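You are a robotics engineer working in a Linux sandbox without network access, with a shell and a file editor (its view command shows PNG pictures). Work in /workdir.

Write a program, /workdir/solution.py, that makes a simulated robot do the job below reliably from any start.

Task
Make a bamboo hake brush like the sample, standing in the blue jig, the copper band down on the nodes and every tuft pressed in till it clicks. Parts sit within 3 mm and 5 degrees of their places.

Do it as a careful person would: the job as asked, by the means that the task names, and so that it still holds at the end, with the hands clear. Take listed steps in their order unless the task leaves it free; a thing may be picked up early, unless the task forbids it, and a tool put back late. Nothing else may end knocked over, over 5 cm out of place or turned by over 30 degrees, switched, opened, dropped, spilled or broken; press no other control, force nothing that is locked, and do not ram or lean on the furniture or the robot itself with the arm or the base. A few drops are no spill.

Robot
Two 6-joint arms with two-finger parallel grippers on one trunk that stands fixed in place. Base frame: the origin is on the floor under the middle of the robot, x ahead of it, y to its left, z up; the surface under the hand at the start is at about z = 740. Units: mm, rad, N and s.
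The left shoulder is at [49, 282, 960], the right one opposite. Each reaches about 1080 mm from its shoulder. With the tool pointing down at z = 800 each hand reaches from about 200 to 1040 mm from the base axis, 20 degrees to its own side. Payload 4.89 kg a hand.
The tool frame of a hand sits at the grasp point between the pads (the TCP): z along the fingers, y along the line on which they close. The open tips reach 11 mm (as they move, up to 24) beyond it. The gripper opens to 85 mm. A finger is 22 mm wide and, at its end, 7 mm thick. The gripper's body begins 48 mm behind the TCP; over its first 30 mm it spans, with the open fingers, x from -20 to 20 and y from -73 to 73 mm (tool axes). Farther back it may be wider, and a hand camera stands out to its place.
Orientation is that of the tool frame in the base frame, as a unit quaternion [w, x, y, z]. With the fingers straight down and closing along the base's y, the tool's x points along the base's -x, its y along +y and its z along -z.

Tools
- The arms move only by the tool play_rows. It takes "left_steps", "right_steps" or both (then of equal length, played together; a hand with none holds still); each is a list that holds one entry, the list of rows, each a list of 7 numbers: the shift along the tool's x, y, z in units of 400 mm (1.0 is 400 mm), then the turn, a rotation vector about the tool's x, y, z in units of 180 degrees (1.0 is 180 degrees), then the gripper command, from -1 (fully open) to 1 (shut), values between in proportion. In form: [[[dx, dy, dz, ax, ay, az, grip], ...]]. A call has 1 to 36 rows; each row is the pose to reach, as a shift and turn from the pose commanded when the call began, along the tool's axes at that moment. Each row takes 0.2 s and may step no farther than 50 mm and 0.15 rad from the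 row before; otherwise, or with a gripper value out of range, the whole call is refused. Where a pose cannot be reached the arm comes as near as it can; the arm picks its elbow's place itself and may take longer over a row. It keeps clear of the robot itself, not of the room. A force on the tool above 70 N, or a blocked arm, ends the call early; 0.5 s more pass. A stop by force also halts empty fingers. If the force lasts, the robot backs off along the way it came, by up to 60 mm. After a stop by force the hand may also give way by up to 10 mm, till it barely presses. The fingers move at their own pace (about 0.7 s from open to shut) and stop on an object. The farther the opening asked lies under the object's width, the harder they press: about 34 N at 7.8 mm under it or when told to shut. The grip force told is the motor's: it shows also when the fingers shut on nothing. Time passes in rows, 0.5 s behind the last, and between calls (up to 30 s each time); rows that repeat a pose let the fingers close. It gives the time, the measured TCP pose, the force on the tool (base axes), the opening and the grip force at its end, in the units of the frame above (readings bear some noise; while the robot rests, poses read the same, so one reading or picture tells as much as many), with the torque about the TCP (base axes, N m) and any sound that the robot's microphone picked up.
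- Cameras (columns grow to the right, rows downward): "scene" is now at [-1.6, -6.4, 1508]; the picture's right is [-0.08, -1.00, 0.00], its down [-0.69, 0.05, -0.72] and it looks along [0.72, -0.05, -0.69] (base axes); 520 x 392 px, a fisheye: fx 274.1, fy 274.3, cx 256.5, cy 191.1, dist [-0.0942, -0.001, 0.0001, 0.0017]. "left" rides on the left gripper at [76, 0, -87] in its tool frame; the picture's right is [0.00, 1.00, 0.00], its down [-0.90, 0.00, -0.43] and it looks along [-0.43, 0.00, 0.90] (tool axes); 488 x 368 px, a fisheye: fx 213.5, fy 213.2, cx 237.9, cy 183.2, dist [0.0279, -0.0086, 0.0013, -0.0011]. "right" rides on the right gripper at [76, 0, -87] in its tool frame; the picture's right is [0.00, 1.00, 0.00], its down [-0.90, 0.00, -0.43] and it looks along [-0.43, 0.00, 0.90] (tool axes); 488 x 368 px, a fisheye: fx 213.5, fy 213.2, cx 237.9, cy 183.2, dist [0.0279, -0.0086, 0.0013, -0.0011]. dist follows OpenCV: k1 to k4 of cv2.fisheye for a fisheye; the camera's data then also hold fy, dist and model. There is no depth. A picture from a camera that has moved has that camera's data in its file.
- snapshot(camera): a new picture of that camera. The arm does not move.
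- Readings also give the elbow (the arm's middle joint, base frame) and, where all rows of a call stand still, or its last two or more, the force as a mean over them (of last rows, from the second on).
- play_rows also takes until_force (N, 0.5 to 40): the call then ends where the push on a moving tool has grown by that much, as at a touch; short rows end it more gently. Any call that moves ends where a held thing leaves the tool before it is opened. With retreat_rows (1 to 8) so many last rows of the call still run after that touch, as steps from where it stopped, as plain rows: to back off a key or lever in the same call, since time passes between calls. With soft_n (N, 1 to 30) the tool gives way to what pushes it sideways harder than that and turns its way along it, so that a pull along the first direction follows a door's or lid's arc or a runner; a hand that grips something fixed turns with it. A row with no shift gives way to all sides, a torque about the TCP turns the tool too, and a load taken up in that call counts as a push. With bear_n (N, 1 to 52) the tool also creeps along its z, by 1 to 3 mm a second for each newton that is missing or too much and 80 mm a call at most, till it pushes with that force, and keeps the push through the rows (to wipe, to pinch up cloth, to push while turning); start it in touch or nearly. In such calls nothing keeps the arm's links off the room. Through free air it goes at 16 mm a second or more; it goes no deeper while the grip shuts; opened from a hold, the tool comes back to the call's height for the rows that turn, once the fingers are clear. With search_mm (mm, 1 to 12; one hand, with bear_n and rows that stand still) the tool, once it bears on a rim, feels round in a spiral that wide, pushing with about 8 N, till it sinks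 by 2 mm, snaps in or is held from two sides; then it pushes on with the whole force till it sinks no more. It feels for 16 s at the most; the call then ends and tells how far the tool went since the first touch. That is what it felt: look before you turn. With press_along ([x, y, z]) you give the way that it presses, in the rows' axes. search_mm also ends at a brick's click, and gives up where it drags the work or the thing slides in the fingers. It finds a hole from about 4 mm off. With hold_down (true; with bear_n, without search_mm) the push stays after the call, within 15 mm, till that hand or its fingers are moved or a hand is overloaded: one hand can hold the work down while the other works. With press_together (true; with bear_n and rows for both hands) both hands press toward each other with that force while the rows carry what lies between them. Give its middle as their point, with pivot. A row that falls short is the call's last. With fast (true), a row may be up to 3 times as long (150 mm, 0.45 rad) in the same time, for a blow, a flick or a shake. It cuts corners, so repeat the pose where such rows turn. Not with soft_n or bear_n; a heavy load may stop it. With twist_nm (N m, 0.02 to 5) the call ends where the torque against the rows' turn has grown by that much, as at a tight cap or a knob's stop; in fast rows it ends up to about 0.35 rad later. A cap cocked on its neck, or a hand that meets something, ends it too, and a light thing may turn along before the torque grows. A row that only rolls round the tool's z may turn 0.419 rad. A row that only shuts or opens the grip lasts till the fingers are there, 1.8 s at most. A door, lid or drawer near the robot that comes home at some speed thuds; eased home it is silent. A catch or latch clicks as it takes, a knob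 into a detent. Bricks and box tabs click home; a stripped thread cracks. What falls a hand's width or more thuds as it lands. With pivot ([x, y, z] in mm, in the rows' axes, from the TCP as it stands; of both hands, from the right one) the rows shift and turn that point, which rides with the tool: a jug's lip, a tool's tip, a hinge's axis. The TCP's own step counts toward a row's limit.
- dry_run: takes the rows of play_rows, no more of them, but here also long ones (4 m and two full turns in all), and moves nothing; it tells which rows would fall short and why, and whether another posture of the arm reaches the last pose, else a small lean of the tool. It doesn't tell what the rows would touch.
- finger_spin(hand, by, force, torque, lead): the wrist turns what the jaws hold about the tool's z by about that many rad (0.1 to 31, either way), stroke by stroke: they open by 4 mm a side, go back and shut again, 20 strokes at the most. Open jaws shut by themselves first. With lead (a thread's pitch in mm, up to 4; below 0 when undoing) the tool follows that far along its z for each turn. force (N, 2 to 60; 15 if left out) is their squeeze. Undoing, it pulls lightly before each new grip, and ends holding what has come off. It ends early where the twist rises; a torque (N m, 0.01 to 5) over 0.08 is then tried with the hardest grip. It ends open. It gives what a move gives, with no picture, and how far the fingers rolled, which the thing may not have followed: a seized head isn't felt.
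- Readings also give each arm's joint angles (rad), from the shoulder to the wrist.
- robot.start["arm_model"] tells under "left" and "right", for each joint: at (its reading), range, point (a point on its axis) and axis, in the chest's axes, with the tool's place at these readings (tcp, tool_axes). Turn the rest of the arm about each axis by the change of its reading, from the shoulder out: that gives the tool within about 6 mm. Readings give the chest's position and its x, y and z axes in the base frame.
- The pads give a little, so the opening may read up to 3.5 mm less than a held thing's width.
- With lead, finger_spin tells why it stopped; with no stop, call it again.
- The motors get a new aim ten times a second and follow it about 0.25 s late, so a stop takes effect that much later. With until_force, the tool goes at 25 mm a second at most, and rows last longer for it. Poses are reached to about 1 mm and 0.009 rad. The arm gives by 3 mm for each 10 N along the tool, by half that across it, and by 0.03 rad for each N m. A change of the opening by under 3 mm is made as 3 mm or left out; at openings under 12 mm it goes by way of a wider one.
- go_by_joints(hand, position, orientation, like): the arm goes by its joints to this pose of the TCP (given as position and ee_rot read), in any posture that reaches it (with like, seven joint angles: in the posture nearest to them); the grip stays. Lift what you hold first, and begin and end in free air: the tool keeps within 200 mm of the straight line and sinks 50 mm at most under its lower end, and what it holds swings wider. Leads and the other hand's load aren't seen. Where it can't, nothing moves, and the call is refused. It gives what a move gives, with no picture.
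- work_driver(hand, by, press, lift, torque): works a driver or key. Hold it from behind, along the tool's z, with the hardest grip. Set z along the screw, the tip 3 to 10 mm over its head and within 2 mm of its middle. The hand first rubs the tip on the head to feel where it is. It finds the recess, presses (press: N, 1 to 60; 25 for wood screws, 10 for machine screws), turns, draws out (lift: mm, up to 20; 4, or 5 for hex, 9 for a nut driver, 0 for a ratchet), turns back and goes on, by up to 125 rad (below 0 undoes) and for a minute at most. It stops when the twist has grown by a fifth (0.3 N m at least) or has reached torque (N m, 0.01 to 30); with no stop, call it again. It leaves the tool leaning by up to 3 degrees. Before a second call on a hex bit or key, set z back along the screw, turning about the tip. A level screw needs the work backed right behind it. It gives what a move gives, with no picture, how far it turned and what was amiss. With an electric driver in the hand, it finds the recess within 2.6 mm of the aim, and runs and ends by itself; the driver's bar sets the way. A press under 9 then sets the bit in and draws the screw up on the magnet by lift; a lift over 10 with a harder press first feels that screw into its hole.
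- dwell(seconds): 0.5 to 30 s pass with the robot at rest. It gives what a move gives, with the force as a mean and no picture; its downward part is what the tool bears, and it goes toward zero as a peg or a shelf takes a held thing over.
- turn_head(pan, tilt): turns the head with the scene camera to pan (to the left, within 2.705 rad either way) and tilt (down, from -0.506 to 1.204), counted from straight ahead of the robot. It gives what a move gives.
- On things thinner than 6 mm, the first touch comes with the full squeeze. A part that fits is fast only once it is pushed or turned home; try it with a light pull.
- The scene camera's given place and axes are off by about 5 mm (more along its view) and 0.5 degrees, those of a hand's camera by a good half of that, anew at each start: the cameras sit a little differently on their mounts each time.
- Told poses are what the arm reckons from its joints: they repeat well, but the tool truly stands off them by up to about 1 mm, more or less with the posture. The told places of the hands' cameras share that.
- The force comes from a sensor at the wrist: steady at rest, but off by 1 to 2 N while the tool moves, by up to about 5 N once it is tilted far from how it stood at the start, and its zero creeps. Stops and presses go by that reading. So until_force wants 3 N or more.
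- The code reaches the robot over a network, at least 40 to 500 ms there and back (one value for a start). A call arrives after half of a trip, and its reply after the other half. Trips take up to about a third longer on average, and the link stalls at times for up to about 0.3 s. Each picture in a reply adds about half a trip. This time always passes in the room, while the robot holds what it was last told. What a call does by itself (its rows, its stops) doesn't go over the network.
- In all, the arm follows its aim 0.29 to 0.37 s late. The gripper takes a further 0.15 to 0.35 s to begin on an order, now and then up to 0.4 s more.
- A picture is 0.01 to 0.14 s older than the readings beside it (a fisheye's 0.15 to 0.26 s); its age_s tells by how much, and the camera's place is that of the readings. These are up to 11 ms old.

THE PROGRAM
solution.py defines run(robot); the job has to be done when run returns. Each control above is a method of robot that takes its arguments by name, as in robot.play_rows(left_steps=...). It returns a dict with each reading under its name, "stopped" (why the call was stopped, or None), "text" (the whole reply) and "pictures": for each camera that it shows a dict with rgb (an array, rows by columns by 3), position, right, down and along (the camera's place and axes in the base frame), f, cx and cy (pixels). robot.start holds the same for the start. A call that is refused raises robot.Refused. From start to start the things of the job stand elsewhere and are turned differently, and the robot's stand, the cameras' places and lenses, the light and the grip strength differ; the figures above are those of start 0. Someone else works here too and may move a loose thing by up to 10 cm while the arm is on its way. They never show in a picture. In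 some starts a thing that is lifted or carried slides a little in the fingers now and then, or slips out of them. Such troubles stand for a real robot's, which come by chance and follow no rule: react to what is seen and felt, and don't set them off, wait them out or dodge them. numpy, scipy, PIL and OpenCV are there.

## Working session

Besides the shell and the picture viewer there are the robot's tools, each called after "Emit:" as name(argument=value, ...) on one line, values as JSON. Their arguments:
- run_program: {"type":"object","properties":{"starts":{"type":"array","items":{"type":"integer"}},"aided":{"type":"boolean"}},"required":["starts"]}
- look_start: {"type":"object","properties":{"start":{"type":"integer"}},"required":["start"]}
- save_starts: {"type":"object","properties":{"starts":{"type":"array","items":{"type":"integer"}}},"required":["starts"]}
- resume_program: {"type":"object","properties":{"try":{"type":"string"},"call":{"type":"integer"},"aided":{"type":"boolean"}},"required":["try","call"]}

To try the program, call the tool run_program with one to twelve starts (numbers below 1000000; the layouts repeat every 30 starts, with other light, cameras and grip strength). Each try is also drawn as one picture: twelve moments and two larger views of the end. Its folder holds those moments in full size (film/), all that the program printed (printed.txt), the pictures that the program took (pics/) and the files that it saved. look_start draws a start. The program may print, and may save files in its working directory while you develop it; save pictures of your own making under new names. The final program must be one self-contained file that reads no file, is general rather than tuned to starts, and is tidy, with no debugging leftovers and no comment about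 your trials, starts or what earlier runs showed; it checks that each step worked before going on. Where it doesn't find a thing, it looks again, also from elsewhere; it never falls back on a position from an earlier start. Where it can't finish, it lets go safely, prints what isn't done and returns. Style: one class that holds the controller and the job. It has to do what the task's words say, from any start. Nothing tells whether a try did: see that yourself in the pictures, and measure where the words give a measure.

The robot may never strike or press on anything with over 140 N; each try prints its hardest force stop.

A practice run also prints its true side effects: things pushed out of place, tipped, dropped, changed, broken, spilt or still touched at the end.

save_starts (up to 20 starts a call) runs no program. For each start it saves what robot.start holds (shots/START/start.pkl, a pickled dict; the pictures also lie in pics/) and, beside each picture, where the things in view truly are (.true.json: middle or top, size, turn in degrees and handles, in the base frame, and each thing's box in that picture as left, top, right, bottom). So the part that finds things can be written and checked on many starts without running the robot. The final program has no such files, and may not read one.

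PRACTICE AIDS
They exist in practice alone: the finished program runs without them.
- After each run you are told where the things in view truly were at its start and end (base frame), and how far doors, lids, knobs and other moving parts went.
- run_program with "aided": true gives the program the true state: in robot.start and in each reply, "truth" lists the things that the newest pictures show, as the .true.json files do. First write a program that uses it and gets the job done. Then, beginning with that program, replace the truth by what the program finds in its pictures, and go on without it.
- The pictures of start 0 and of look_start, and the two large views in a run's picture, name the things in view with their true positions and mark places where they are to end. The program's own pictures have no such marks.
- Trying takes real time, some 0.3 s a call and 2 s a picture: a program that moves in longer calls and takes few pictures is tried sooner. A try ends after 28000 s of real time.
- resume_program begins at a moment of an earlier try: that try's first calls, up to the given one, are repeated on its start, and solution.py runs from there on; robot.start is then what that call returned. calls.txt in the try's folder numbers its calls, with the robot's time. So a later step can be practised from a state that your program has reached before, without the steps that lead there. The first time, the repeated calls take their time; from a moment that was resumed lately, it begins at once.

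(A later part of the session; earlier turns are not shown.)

View /workdir/runs/016_start130/film.png

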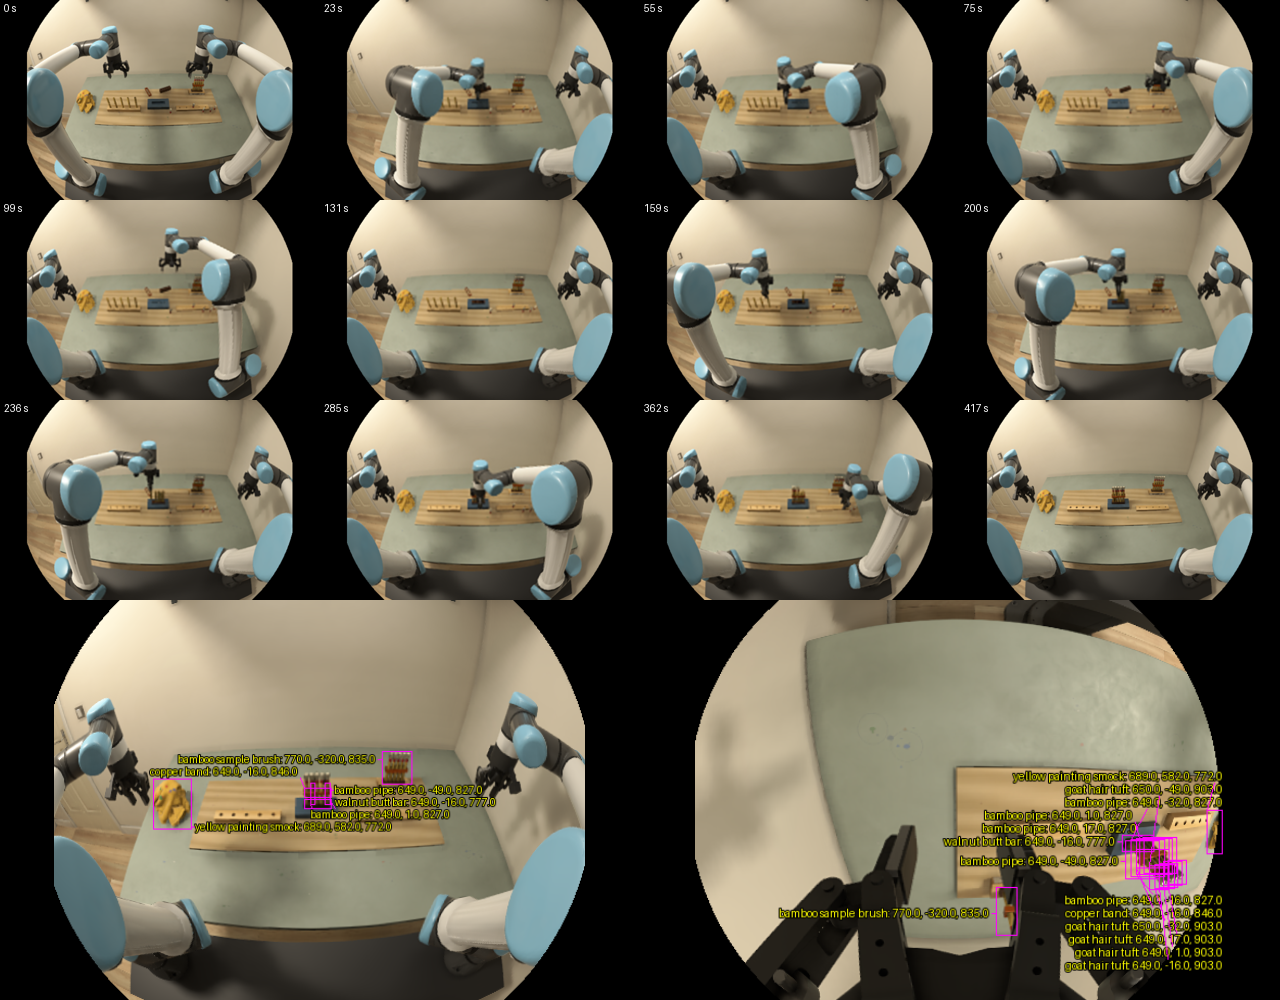

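```bash
cd /workdir; ls; wc -l src/*.py; cat mk.sh; cat src/a_head.py
```

```text
__pycache__
dev
mk.sh
pics
rel.py
runs
shots
solution.py
src
start0
summ.py
v
  218 src/a_head.py
  124 src/b_model.py
  157 src/c_motion.py
  389 src/d_vision.py
  145 src/e_plan.py
  424 src/f_job.py
 1457 total
#!/bin/sh
cd /workdir
if [ "$1" = final ]; then cat src/*.py > solution.py; else cat src/*.py dev/wrap.py > solution.py; fi
python3 -m py_compile solution.py && wc -l solution.py
"""Makes a bamboo hake brush in the jig: butt bar, five pipes, copper band, five tufts.

Lengths are in mm. Poses are 4 x 4 matrices in the board's frame: its origin lies on the parts
board under the middle of the jig, y runs along the jig's pocket and z points up. Things are
modelled as boxes and rods; the same models serve to find them in the hand cameras' pictures
and to keep the hands clear of them.
"""
import re
from collections import namedtuple
from itertools import chain, islice, pairwise, product
from types import SimpleNamespace

import cv2
import numpy as np
from numpy.linalg import inv, norm
from scipy.ndimage import map_coordinates
from scipy.spatial.transform import Rotation

DEG = np.pi / 180
UP = np.array([0.0, 0.0, 1.0])

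Solid = namedtuple('Solid', 'round face pose half')
Part = namedtuple('Part', 'count half solids width depth')
Joint = namedtuple('Joint', 'entry leeway play hover aside tries')
Transfer = namedtuple('Transfer', 'hand grasp opening goal final')


def frame(shift=(0, 0, 0), turn=(0, 0, 0)):
    pose = np.eye(4)
    pose[:3, :3] = cv2.Rodrigues(np.array(turn, float))[0]
    pose[:3, 3] = shift
    return pose


def turn_of(pose):
    return Rotation.from_matrix(pose[:3, :3]).as_rotvec()


def apply(pose, points):
    return points @ pose[:3, :3].T + pose[:3, 3]


def nudged(pose, shift=(0, 0, 0), turn=(0, 0, 0)):
    """The pose shifted, and turned about its own origin, along the outer axes."""
    result = frame(turn=turn) @ pose
    result[:3, 3] = pose[:3, 3] + shift
    return result


def placed(pose, position):
    return nudged(pose, position - pose[:3, 3])


def distance(one, other):
    return norm(one[:3, 3] - other[:3, 3])


def angle_between(one, other):
    return norm(turn_of(one @ inv(other)))


def wrapped(angle):
    return (angle + np.pi) % (2 * np.pi) - np.pi


def turn_between(one, other):
    """The least rotation vector that takes one direction to the other."""
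    axis = np.cross(one, other)
    return axis / max(norm(axis), 1e-9) * np.arctan2(norm(axis), np.dot(one, other))


def downward(heading, pitch=0.0):
    """The tool pointing down, turned about the vertical and leant about its closing line."""
    return frame(turn=heading * UP) @ frame(turn=(0, np.pi + pitch, 0))


def heading_of(tool):
    return np.arctan2(-tool[0, 1], tool[1, 1])


def box(face, centre, half):
    return Solid(False, face, frame(centre), np.array(half, float))


def rod(face, radius, low, high, y=0):
    half = np.array([radius, radius, (high - low) / 2])
    return Solid(True, face, frame((0, y, (low + high) / 2)), half)


def moved(solids, pose):
    return [solid._replace(pose=pose @ solid.pose) for solid in solids]


def widened(solids, margin):
    return [solid._replace(half=solid.half + margin) for solid in solids]


def parts_among(solids):
    return [solid for solid in solids if solid.face not in SUPPORT_FACES]


def thing_at(kind, pose):
    return SimpleNamespace(kind=kind, pose=pose)


SIDES = {'left': 1, 'right': -1}
SEARCH_CENTRE = (680, 0, 749)
PARKING = (430, 470, 1060)
LOOKOUTS = {'left': ((80, 160, 90), (-150, 260, 0)),
            'right': ((80, -160, -90), (-150, -220, 0), (-130, -430, 0))}
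CAMERA = np.array([76.0, 0.0, -87.0])
TIP, SHUT_TIP = 24.5, 24.2
# How wide a gap the open fingers leave on each side of a part, and how clear they keep of others.
FITS = ((8, 4), (5, 2.5), (3.5, 1))
# Where to try a part in its seat, in steps of its play along and across the fingers' pads.
PROBES = ((0, 0), (1, 0), (-1, 0), (0, 1), (0, -1), (0, 0), (2, 0), (-2, 0), (1, 1), (-1, -1),
          (0, 0), (1, -1), (-1, 1), (3, 0), (-3, 0))
ACROSS = np.arange(-2.5, 2.6, 0.25)
CORNERS = np.array(list(product((-1, 1), repeat=3)))

# For each part: how many, half its size, its solids, its width in the fingers and how deep it is
# gripped.
ROW = 16.6 * np.arange(-2, 3)
NODE = 11.0
PARTS = {
    'bar': Part(1, np.array([12, 46, 14]),
                [box('walnut', (0, 0, 0), (12, 46, 14))]
                + [rod('hole', 7, 13, 14.05, y) for y in ROW],
                24.0, 12),
    'pipe': Part(5, np.array([6.5, 6.5, 60]),
                 [rod('bamboo', 6.5, -60, 60), rod('bamboo', 7.8, NODE - 1, NODE + 1),
                  rod('hole', 4.5, 50, 60.05)],
                 12.8, 30),
    'band': Part(1, np.array([11.5, 45, 7.5]),
                 [box('copper', (x, 0, 0), (2.25, 45, 7.5)) for x in (-9.25, 9.25)]
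                 + [box('copper', (0, y, 0), (11.5, 2.25, 7.5)) for y in (-42.75, 42.75)],
                 22.8, 13),
    'tuft': Part(5, np.array([6.8, 6.8, 24.5]),
                 [rod('peg', 3.3, -24.5, -15.5), rod('red', 6, -15.5, -1.5),
                  rod('hair', 6.2, -1.5, 4.5), rod('hair', 7.2, 4.5, 21.5),
                  rod('hair', 6, 21.5, 24.4), rod('tip', 6, 24.4, 24.5)],
                 13.5, 24),
    'jig': Part(0, np.array([40, 75, 13]), [box('iron', (0, 0, 0), (40, 75, 13))], 0, 0),
}
# For each joint: how far the part goes in, how near to home it must be felt to stop, its play,
# how high over and how far beside the mouth it waits, and how often it is tried after one look.
JOINTS = {'bar': Joint(12, 3, 0.9, 18, 0, 1), 'pipe': Joint(24, 8, 1.4, 22, 14, 5),
          'band': Joint(49, 5, 1.8, 20, 0, 1), 'tuft': Joint(9, 5.5, 1.5, 22, 5, 5)}
JIG = frame((0, 0, 13))
SEATS = ([('bar', frame((0, 0, 28)))] + [('pipe', frame((0, y, 78))) for y in ROW]
         + [('band', frame((0, 0, 96.5)))] + [('tuft', frame((0, -y, 153.5))) for y in ROW])
SEAT_HEADINGS = {'bar': (-90, 90), 'pipe': (-90,), 'band': (-90, 90), 'tuft': (90,)}
BRUSH = [solid for kind, pose in SEATS for solid in moved(PARTS[kind].solids, pose)]

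# The parts board with its two racks and the sample's stand, and the y of the wall beside it.
BOARD = [box('table', (0, 0, -19), (900, 1200, 10)), box('wood', (0, 0, -4.5), (170, 450, 4.5)),
         box('wood', (-40, 244, 14), (20, 121, 14)), box('wood', (-40, -244, 8), (20, 121, 8)),
         box('wood', (120, -305, 13), (25, 65, 13))]
WALL = -720
STRAYS = box('wood', (0, 0, 0), (900, 1200, 45))
SAMPLE = moved(BRUSH, frame((120, -305, -10)))
# How a part can rest: its turn from upright in degrees, over how many degrees of heading it
# looks different, and the heights of the surfaces on which it may rest like that.
LOW, ANY = (-9, 0), (-9, 0, 16, 26, 28)
SUPPORT_FACES = ('table', 'wood', 'iron')
STANCES = {
    'bar': [((0, 0, 0), 180, ANY), ((90, 0, 0), 360, LOW), ((0, 90, 0), 360, ANY), ((0, 180, 0), 180, ANY)],
    'pipe': [((0, 0, 0), 1, LOW), ((90, 0, 0), 180, ANY)],
    'band': [((0, 0, 0), 180, ANY), ((90, 0, 0), 180, LOW), ((0, 90, 0), 180, ANY)],
    'tuft': [((0, 0, 0), 1, ANY), ((90, 0, 0), 360, ANY), ((0, 180, 0), 1, LOW)],
    'jig': [((0, 0, 0), 180, (0,))],
}
RACK_SLOTS = ([('pipe', frame((-40, 148 + 48 * k, 64))) for k in range(5)]
              + [('tuft', frame((-40, -148 - 48 * k, 31.5))) for k in range(5)])

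# Clusters of colour in log(R/G), log(G/B) and log brightness, less those of the board's wood:
# the mean, the spreads and the three correlations.
COLOURS = [
    ('wood', (0.00, 0.00, -0.02), (0.025, 0.044, 0.190), (0.39, -0.35, -0.22)),
    ('table', (-0.19, -0.20, 0.01), (0.021, 0.033, 0.158), (0.03, -0.06, -0.18)),
    ('iron', (-0.29, -0.39, -0.56), (0.040, 0.049, 0.270), (0.58, -0.12, -0.25)),
    ('walnut', (0.20, 0.19, -1.30), (0.051, 0.113, 0.244), (0.65, -0.57, -0.68)),
    ('walnut', (0.12, -0.02, -0.78), (0.061, 0.071, 0.200), (0.56, -0.23, -0.57)),
    ('copper', (0.61, 0.93, -1.01), (0.083, 0.262, 0.310), (0.88, -0.73, -0.69)),
    ('copper', (0.43, 0.39, -0.63), (0.072, 0.121, 0.249), (0.82, -0.35, -0.51)),
    ('bamboo', (0.09, 0.46, -0.60), (0.038, 0.113, 0.243), (0.66, -0.60, -0.61)),
    ('red', (0.82, -0.07, -0.80), (0.104, 0.082, 0.224), (-0.23, -0.20, -0.50)),
    ('hair', (-0.07, -0.11, -0.14), (0.037, 0.058, 0.307), (0.61, -0.64, -0.72)),
    ('tip', (-0.09, -0.14, 0.05), (0.022, 0.035, 0.190), (0.75, -0.60, -0.65)),
    ('hand', (-0.07, -0.10, -1.57), (0.039, 0.067, 0.315), (0.45, -0.19, -0.31)),
]
PLAIN_FACES = tuple(cluster[0] for cluster in COLOURS)
# The share of a part's pixels that must have its colours; blur takes much of a tuft's pale hair.
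LEAST_SHARE = {'bar': 0.5, 'pipe': 0.55, 'band': 0.5, 'tuft': 0.4, 'jig': 0.6}
KEY_COLOURS = {'bar': 'walnut', 'pipe': 'bamboo', 'band': 'copper', 'tuft': 'red', 'jig': 'iron'}


class BrushMaker:
    """The controller and the job. A step that goes wrong raises RuntimeError."""

    def __init__(self, robot):
        self.robot = robot
        self.reading = robot.start
        self.hand = 'right'
        self.board = {hand: frame(SEARCH_CENTRE) for hand in SIDES}
        self.mount = {hand: np.eye(4) for hand in SIDES}
        self.aims = {hand: self.told(hand) for hand in SIDES}
        self.openings = {hand: 85.0 for hand in SIDES}
        self.wood = {}
        self.skins = {}
        self.unexplored = [box('wood', (0, 0, 0), (900, 1200, 180))]
        self.jig = thing_at('jig', JIG)
        self.built = []
        self.loose = []
        self.held = None
        self.clicks = 0
        self.troubles = 0
```

```bash
cd /workdir; cat src/f_job.py
```

```text
    # ---- Getting to know the bench ----

    def shift_board(self, jig):
        """Moves the working hand's idea of the board to a jig seen at this pose."""
        yaw = wrapped(2 * np.arctan2(jig[1, 0], jig[0, 0])) / 2
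        self.board[self.hand] = self.board[self.hand] @ frame(jig[:3, 3] - JIG[:3, 3], yaw * UP)

    def find_jig(self):
        floor = [box('wood', (0, 0, -5), (900, 1200, 5))]
        for x, y in ((-40, 60), (-40, -120), (-40, 260), (-220, 60), (80, 60), (-220, 300)):
            self.travel(self.camera_over((x, y * SIDES[self.hand], 320), 0), 85)
            views = [self.look()]
            jigs = self.find('jig', views, self.guesses('jig', views, floor), floor)
            if jigs:
                self.shift_board(jigs[0].pose)
                self.board = dict.fromkeys(SIDES, self.board[self.hand])
                return
        raise RuntimeError('the jig is nowhere to be seen')

    def calibrate(self):
        """Learns from the jig how the hand's camera sits and where this arm reckons the board."""
        hand, side = self.hand, SIDES[self.hand]
        views = []
        for heading, height in ((90, 290), (90, 172), (0, 172), (-90, 172)):
            self.travel(self.camera_over((0, 0, height), side * heading * DEG), 85)
            views.append(self.look())

        over = placed(self.aim(), (26, 0, 26 + TIP + 9))
        self.travel(over, 0)
        if not self.play(self.path((nudged(over, -20 * UP), 1.6)), touch=4):
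            raise RuntimeError('the jig was not felt where it was seen')
        self.shift_board(nudged(JIG, (self.tool()[2, 3] - 26 - SHUT_TIP) * UP))

        def model(view, values):
            return (self.eye(view) @ frame(values[:3], values[3:6] / 100),
                    nudged(JIG, (*values[6:8], 0), values[8] / 100 * UP))

        ways = np.diag([1, 1, 1, 0, 0, 0.01])[[0, 1, 2, 5]]
        poses = [self.align(self.judge('jig', [JIG], [view], BOARD), JIG, ways) for view in views]
        for _ in range(3):
            matches = [(view, self.match_edges(view, 'jig', pose, BOARD))
                       for view, pose in zip(views, poses)]
            if min(len(match[0]) for _, match in matches) < 80:
                raise RuntimeError("the jig's edges are not clear to see")
            values = self.solve(model, matches, [4, 4, 4, 0.7, 0.7, 0.7, 9, 9, 3], 0.08)
            self.mount[hand] = self.mount[hand] @ frame(values[:3], values[3:6] / 100)
            self.shift_board(model(views[0], values)[1])
            poses = [JIG] * len(views)
        return views

    def look_from(self, x, y, heading=0):
        """A wide picture from over this place, if a hand can get there."""
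        for hand, turn in product(self.hands_for(np.array([x, y, 0])), (heading, 0, 90, -90)):
            tool = self.camera_over((x, y, 300), turn * DEG)
            if self.posture(hand, tool)[0]:
                self.use(hand)
                self.travel(tool, 85)
                return [self.look()]
        return []

    def take_stock(self, views):
        """Renews the list of loose parts from the pictures; tells whether none is missing."""
        def lacking(kind):
            return PARTS[kind].count - sum(thing.kind == kind for thing in self.built + self.loose)

        def add(kind, groups):
            found = self.find(kind, views, groups, self.fixtures() + self.others())
            self.loose += found[:lacking(kind)]

        def in_sight(pose, limit):
            return any(norm((self.eye(view) - pose)[:2, 3]) < limit for view in views)

        former = [(thing.kind, thing.pose) for thing in self.loose if in_sight(thing.pose, 150)]
        self.loose = [thing for thing in self.loose if not in_sight(thing.pose, 150)]
        kinds = ('band', 'bar', 'tuft', 'pipe')
        for kind in filter(lacking, kinds):
            add(kind, [[pose] for name, pose in former + RACK_SLOTS + self.vacancies()[:1]
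                       if name == kind and in_sight(pose, 330)])
        for kind in filter(lacking, kinds):
            add(kind, self.guesses(kind, views, self.fixtures() + self.others()))
        return not any(map(lacking, kinds))

    def search(self, near, views=()):
        """Looks from more and more places round this one until every loose part is found."""
        views = list(views)
        places = sorted(product((-270, -140, 50, 200), range(-560, 561, 160)),
                        key=lambda place: np.hypot(place[0] + 30 - near[0], place[1] - near[1]))
        for place in places:
            new = self.look_from(*place)
            views += new
            if new and len(views) > 1 and self.take_stock(views[-4:]):
                return
        raise RuntimeError('a part is nowhere to be seen')

    def survey(self):
        self.use('left')
        self.find_jig()
        self.unexplored = [box('wood', (0, 0, 0), (900, 1200, 57)),
                           box('wood', (-40, 244, 0), (10, 106, 125))]
        views = []
        for hand, places in LOOKOUTS.items():
            self.use(hand)
            views += self.calibrate()[:1]
            for place in places:
                views += self.look_from(*place)
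        if not self.take_stock(views):
            self.search((0, 0), views)
        self.unexplored = []
        return True

    # ---- Handling a part ----

    def look_down_on(self, thing, heading):
        """A close picture from straight above the thing, or from as near to that as is possible."""
        x, y, z = thing.pose[:3, 3]
        top = z + self.half_height(thing.kind, thing.pose)
        for share in (1, 0.6, 0.3, 0):
            tool = self.camera_over((x, y, top + 130), heading, share)
            if self.posture(self.hand, tool)[0]:
                break
        heights = self.height_map(self.fixtures() + self.others(), 9)
        gap = self.clearance(heights, apply(tool, self.skin(self.gripper(45), 12))) - 11
        self.travel(nudged(tool, max(-gap, 0) * UP), 45)
        return self.look()

    def pick(self, thing, transfer):
        kind, part, grasp = thing.kind, PARTS[thing.kind], transfer.grasp
        self.use(transfer.hand)
        planned = thing.pose
        views = [self.look_down_on(thing, heading_of(planned @ grasp))]
        self.measure(thing, views)
        if distance(thing.pose, planned) > 5 or angle_between(thing.pose, planned) > 12 * DEG:
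            return False
        self.travel(nudged(thing.pose @ grasp, (part.depth + 14) * UP), transfer.opening)
        views.append(self.look())
        self.measure(thing, views)
        if distance(thing.pose, planned) > 6:
            return False

        tool = thing.pose @ grasp
        over = placed(tool, (*tool[:2, 3], self.aim()[2, 3] - 6))
        if self.play(self.path((over, 5), (tool, 5), (tool, 5)), touch=5):
            raise RuntimeError(f'the fingers met something on their way to the {kind}')
        miss = apply(inv(self.tool()), tool[:3, 3]) * (1, 0, 1)
        self.set_opening(0)
        width = transfer.opening - 2 * FITS[0][0], transfer.opening - 2 * FITS[-1][0]
        if not width[0] - 4 < self.width() < width[1] + 2:
            self.set_opening(transfer.opening)
            raise RuntimeError(f'the fingers did not close on the {kind}')
        self.loose = [other for other in self.loose if other is not thing]
        self.held = SimpleNamespace(kind=kind, pose=frame(miss) @ inv(grasp), width=self.width(),
                                    opening=transfer.opening, slid=False)
        return True

    def after_slide(self, view, expected):
        """The held part's pose, changed if the picture shows it to have slid or swung.

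        Either moves the part's ends along the line that runs between the fingers in the picture.
        """
        def along_line(values):
            return np.mean([map_coordinates(values, (rows, columns + shift), order=1)
                            for shift in range(-2, 3)], 0)

        def slid(drop, swing):
            return frame(pad - drop * UP, swing * DEG * tool[:3, 1]) @ frame(-pad) @ expected

        def score(option):
            index = self.trace(moved(solids, slid(*option)), eye[:3, 3], rays)[1]
            return evidence[index, range(len(rows))].sum() / 2 - 0.04 * norm(option)

        kind, tool, eye = self.held.kind, self.tool(), self.eye(view)
        solids, pad = PARTS[kind].solids, apply(tool, (TIP - 10) * UP)
        near, far = self.project(view, eye, apply(tool, np.outer((-5, 115), UP)))
        rows = np.arange(0.15, 0.79, 0.5 / len(view.light)) * len(view.light)
        columns = near[0] + (rows - near[1]) * (far[0] - near[0]) / (far[1] - near[1])
        rays = self.rays(view, eye, np.column_stack([columns, rows]))
        chance, light = along_line(view.chance[KEY_COLOURS[kind]]), along_line(view.light)
        signs = {KEY_COLOURS[kind]: 2 * chance - (1.5 if kind == 'tuft' else 1),
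                 'hole': np.clip(2 * (np.average(light, weights=chance ** 4 + 1e-9) - light) - 0.5, -1, 1)}
        evidence = np.array([signs.get(solid.face, 0 * rows) for solid in solids] + [0 * rows])
        best = max(product(range(-5, 24), np.arange(-16, 16.1, 0.5)), key=score)
        firm = max(map(score, product((-1, 0, 1), (-0.5, 0, 0.5))))
        if score(best) < firm + (3 if tool[2, 2] < -0.9 else 6):
            return expected
        self.held.slid = True
        return slid(*best)

    def check_held(self, view):
        """Gives the held part's pose as the picture shows it, and notes how it lies in the fingers."""
        kind, tool = self.held.kind, self.tool()
        part, pose = PARTS[kind], self.after_slide(view, tool @ self.held.pose)
        x, y, z = tool[:3, :3].T
        swing = y / part.half.max()
        arm = pose[:3, 3] - apply(tool, (TIP - 10) * UP)
        ways = np.array([[*z, 0, 0, 0], [*np.cross(swing, arm), *swing], [*x, 0, 0, 0], [*y, 0, 0, 0]])
        spreads = (0.2, 0.2, 0.2, 0.3) if part.solids[0].round else (0.3, 0.3, 1, 0.6)
        pose = self.sharpen(kind, pose, pose, [view], self.fixtures() + self.others(), ways, spreads)
        self.held.pose = inv(tool) @ pose
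        return pose

    def hover(self, goal, offset):
        """Holds the part, turned like the goal, at an offset from it; gives a picture and its pose."""
        for _ in range(3):
            self.travel(nudged(goal, offset) @ inv(self.held.pose))
            view = self.look()
            pose = self.check_held(view)
            if angle_between(pose, goal) < 1.2 * DEG:
                break
        return view, pose

    def let_go(self):
        """Eases off whatever the part presses on, opens the fingers and gives the part."""
        held, self.held = self.held, None
        thing = thing_at(held.kind, self.tool() @ held.pose)
        eased = nudged(self.aim(), np.clip(self.force()[2] - 2, 0, 20) / 2 * UP)
        self.play([eased] * 2)
        self.set_opening(held.opening)
        return thing

    def set_down(self, goal):
        _, pose = self.hover(goal, 22 * UP)
        down = nudged(self.aim(), goal[:3, 3] - pose[:3, 3])
        self.play(self.path((nudged(down, 7 * UP), 5), (nudged(down, -9 * UP), 1.2)), touch=3)
        thing = self.let_go()
        thing.pose = placed(goal, (*thing.pose[:2, 3], goal[2, 3]))
        self.loose.append(thing)

    def target(self, kind, seat, view):
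        """Where the seat truly is, going by what the picture shows of the parts under it."""
        pipes = [thing for thing in self.built if thing.kind == 'pipe']
        if kind == 'band':
            place = np.mean([pipe.pose[:3, 3] for pipe in pipes], 0)
        elif kind == 'tuft':
            pipe = min(pipes, key=lambda thing: distance(thing.pose, seat))
            self.remeasure(pipe, view)
            place = apply(pipe.pose, 60 * UP)
        else:
            base = self.built[0] if self.built else self.jig
            self.remeasure(base, view)
            place = min(apply(base.pose, np.outer(ROW, (0, 1, 0))),
                        key=lambda hole: abs(hole[1] - seat[1, 3]))
        return np.array([*place[:2], seat[2, 3]])

    def remeasure(self, thing, view):
        """Updates where a part stands in the brush; a pipe may lean about its foot."""
        around = self.fixtures(thing) + self.others()
        if self.held:
            around += moved(PARTS[self.held.kind].solids, self.tool() @ self.held.pose)
        ways = self.freedoms(thing.kind, thing.pose)
        if thing.kind == 'pipe':
            ways = np.array([[0.5, 0, 0, 0, 1 / 120, 0], [0, 0.5, 0, -1 / 120, 0, 0]])
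        verdict = self.judge(thing.kind, [thing.pose], [view], around)
        pose = self.align(verdict, thing.pose, ways, (1, 0.5))
        thing.pose = self.sharpen(thing.kind, thing.pose, pose, [view], around, ways, [1.2] * len(ways))
        return verdict(thing.pose)[1]

    def insert(self, home):
        """Lowers the part until it is stopped; tells whether the tool is then at its home pose."""
        def height():
            return self.tool()[2, 3] - home[2, 3]

        joint, rod_like = JOINTS[self.held.kind], PARTS[self.held.kind].solids[0].round
        over = nudged(home, (joint.entry + 3.5) * UP)
        if height() < joint.entry + 14:
            over = nudged(home, max(joint.entry + 3.5, height() + 3) * UP)
            self.play(self.path((placed(over, (*self.aim()[:2, 3], over[2, 3])), 5)))
        mouth, end = nudged(home, (joint.entry - 3) * UP), nudged(home, -9 * UP)
        self.play(self.path((over, 5), (over, 5), (mouth, 1.6), (nudged(home, 4 * UP), 5), (end, 1.6)),
                  touch=4)
        if 2.5 < height() < joint.entry - (1 if rod_like else 6):
            self.play(self.path((end, 2)), touch=8)
        return abs(height()) < joint.leeway

    def press(self, depth, force):
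        """Pushes down with up to this force; tells whether there has been a click."""
        before = self.clicks
        self.play(self.path((nudged(self.aim(), -depth * UP), 1.6)), touch=force)
        return self.clicks > before

    def press_top(self, tuft):
        """Presses a tuft home with the shut fingers, which cannot slide down it as a grip can."""
        x, y, z = tuft.pose[:3, 3]
        over = placed(downward(heading_of(self.aim())), (x, y, z + PARTS['tuft'].half[2] + SHUT_TIP + 8))
        over = over @ frame((3, 0, 0))
        self.play(self.path((placed(self.aim(), (*self.aim()[:2, 3], over[2, 3] + 6)), 14)))
        self.set_opening(0)
        self.play(self.path((over, 5), (over, 5)))
        return self.press(24, 20) or self.press(20, 28)

    def seat(self, goal):
        kind, joint = self.held.kind, JOINTS[self.held.kind]
        half, clicks = PARTS[kind].half[2], self.clicks
        for number, probe in enumerate(PROBES):
            if number % joint.tries == 0:
                beside = (goal @ inv(self.held.pose))[:3, 0] * joint.aside
                view, pose = self.hover(goal, (joint.entry + joint.hover) * UP + beside)
                if self.held.slid and self.troubles < 3:
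                    raise RuntimeError(f'the {kind} has slid in the fingers and needs a new grip')
                foot = pose[:3, 3] - half * pose[:3, 2] * np.sign(pose[2, 2])
                shift = self.target(kind, goal, view) - half * UP - foot
                home = placed(self.aim(), self.tool()[:3, 3] + shift)
            if self.insert(nudged(home, home[:3, :2] @ probe * (joint.play, joint.play, 0))):
                break
        else:
            raise RuntimeError(f'the {kind} does not go in')
        fast = kind != 'tuft' or self.clicks > clicks or self.press(13, 17)
        thing = self.let_go()
        thing.pose = placed(goal, (*thing.pose[:2, 3], goal[2, 3]))
        if not (fast or self.press_top(thing)):
            self.loose.append(thing)
            raise RuntimeError('the tuft does not click')
        self.built.append(thing)

    # ---- The job ----

    def put_aside(self):
        """Sets what the hand holds down in an open place."""
        thing = thing_at(self.held.kind, self.tool() @ self.held.pose)
        level = self.levelled(thing.kind, thing.pose)
        tool = level @ inv(self.held.pose)
        pitch = np.arctan2(tool[2, 0], -tool[2, 2]) / DEG
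        ground = self.ground(self.fixtures() + self.others())
        for transfer in self.set_downs(thing, self.hand, inv(self.held.pose), pitch, self.held.opening, ground):
            return self.set_down(transfer.goal)
        raise RuntimeError(f'no open place for the {thing.kind}')

    def persist(self, step):
        """Repeats the step until it says that it is done, taking stock anew after any trouble."""
        lost, self.troubles = None, 0
        for _ in range(24):
            try:
                if self.held:
                    self.put_aside()
                elif lost is not None and not self.unexplored:
                    self.search(lost)
                lost = None
                if step():
                    return
            except RuntimeError as trouble:
                print(f'Trouble: {trouble}.')
                lost, self.troubles = self.tool()[:2, 3], self.troubles + 1
                if self.troubles > 7:
                    break
        raise RuntimeError('too much has gone wrong')

    def carry(self, things, seat, coming=()):
        """Makes one transfer; tells whether that has filled the seat."""
        thing, transfer = self.choose(things, seat, coming)
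        if not self.pick(thing, transfer):
            return False
        if transfer.final:
            self.seat(transfer.goal)
        else:
            self.set_down(transfer.goal)
        return transfer.final

    def ready_tufts(self):
        """Stands up or moves a tuft that could not be taken once the brush is in the way."""
        seat = SEATS[-1][1]
        ground = self.ground(self.fixtures() + BRUSH)
        awkward = [thing for thing in self.loose
                   if thing.kind == 'tuft' and not self.direct(thing, seat, ground)]
        if awkward:
            self.carry(awkward, seat, BRUSH)
        return not awkward

    def fill(self):
        """Works towards filling the first vacant seat; tells whether that is done."""
        for kind, seat in self.vacancies()[:1]:
            things = [thing for thing in self.loose if thing.kind == kind]
            if not things:
                raise RuntimeError(f'no {kind} is known')
            if not self.carry(things, seat):
                return False
            if all(name != kind for name, _ in self.vacancies()):
                self.inspect(kind)
        return True

    def inspect(self, kind):
        """Checks that the parts just put in stand in their seats, and notes how they stand."""
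        def unseen(things, view):
            return [thing for thing in things if self.remeasure(thing, view) < 0.8 * LEAST_SHARE[kind]]

        layer = [thing for thing in self.built if thing.kind == kind]
        middle = min(layer, key=lambda thing: abs(thing.pose[1, 3]))
        missing = unseen(layer, self.look_down_on(middle, heading_of(self.aim())))
        for view in self.look_from(-130, 0) if missing else ():
            missing = unseen(missing, view)
        if missing:
            self.built = [thing for thing in self.built if all(thing is not other for other in missing)]
            raise RuntimeError(f'a {kind} is not in its seat')

    def make_brush(self):
        self.persist(self.survey)
        self.persist(self.ready_tufts)
        while self.vacancies():
            self.persist(self.fill)

    def lay_down(self):
        """Lowers what the hand holds straight onto whatever is under it, and lets go."""
        self.play(self.path((nudged(self.aim(), -self.aim()[2, 3] * UP), 4)), touch=3)
        self.loose.append(self.let_go())

    def withdraw(self):
        """Lets go of anything still held and takes the hand out of the way."""
        for step in (self.put_aside, self.lay_down, self.park):
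            try:
                if self.held or step == self.park:
                    step()
            except RuntimeError as trouble:
                print(f'Trouble: {trouble}.')

    def run(self):
        try:
            self.make_brush()
            print('The brush is made.')
        except (RuntimeError, self.robot.Refused) as trouble:
            missing = ', '.join(kind for kind, _ in self.vacancies())
            print(f'Not finished: {trouble}. Still to be put in: {missing}.')
        self.withdraw()


def run(robot):
    BrushMaker(robot).run()
```

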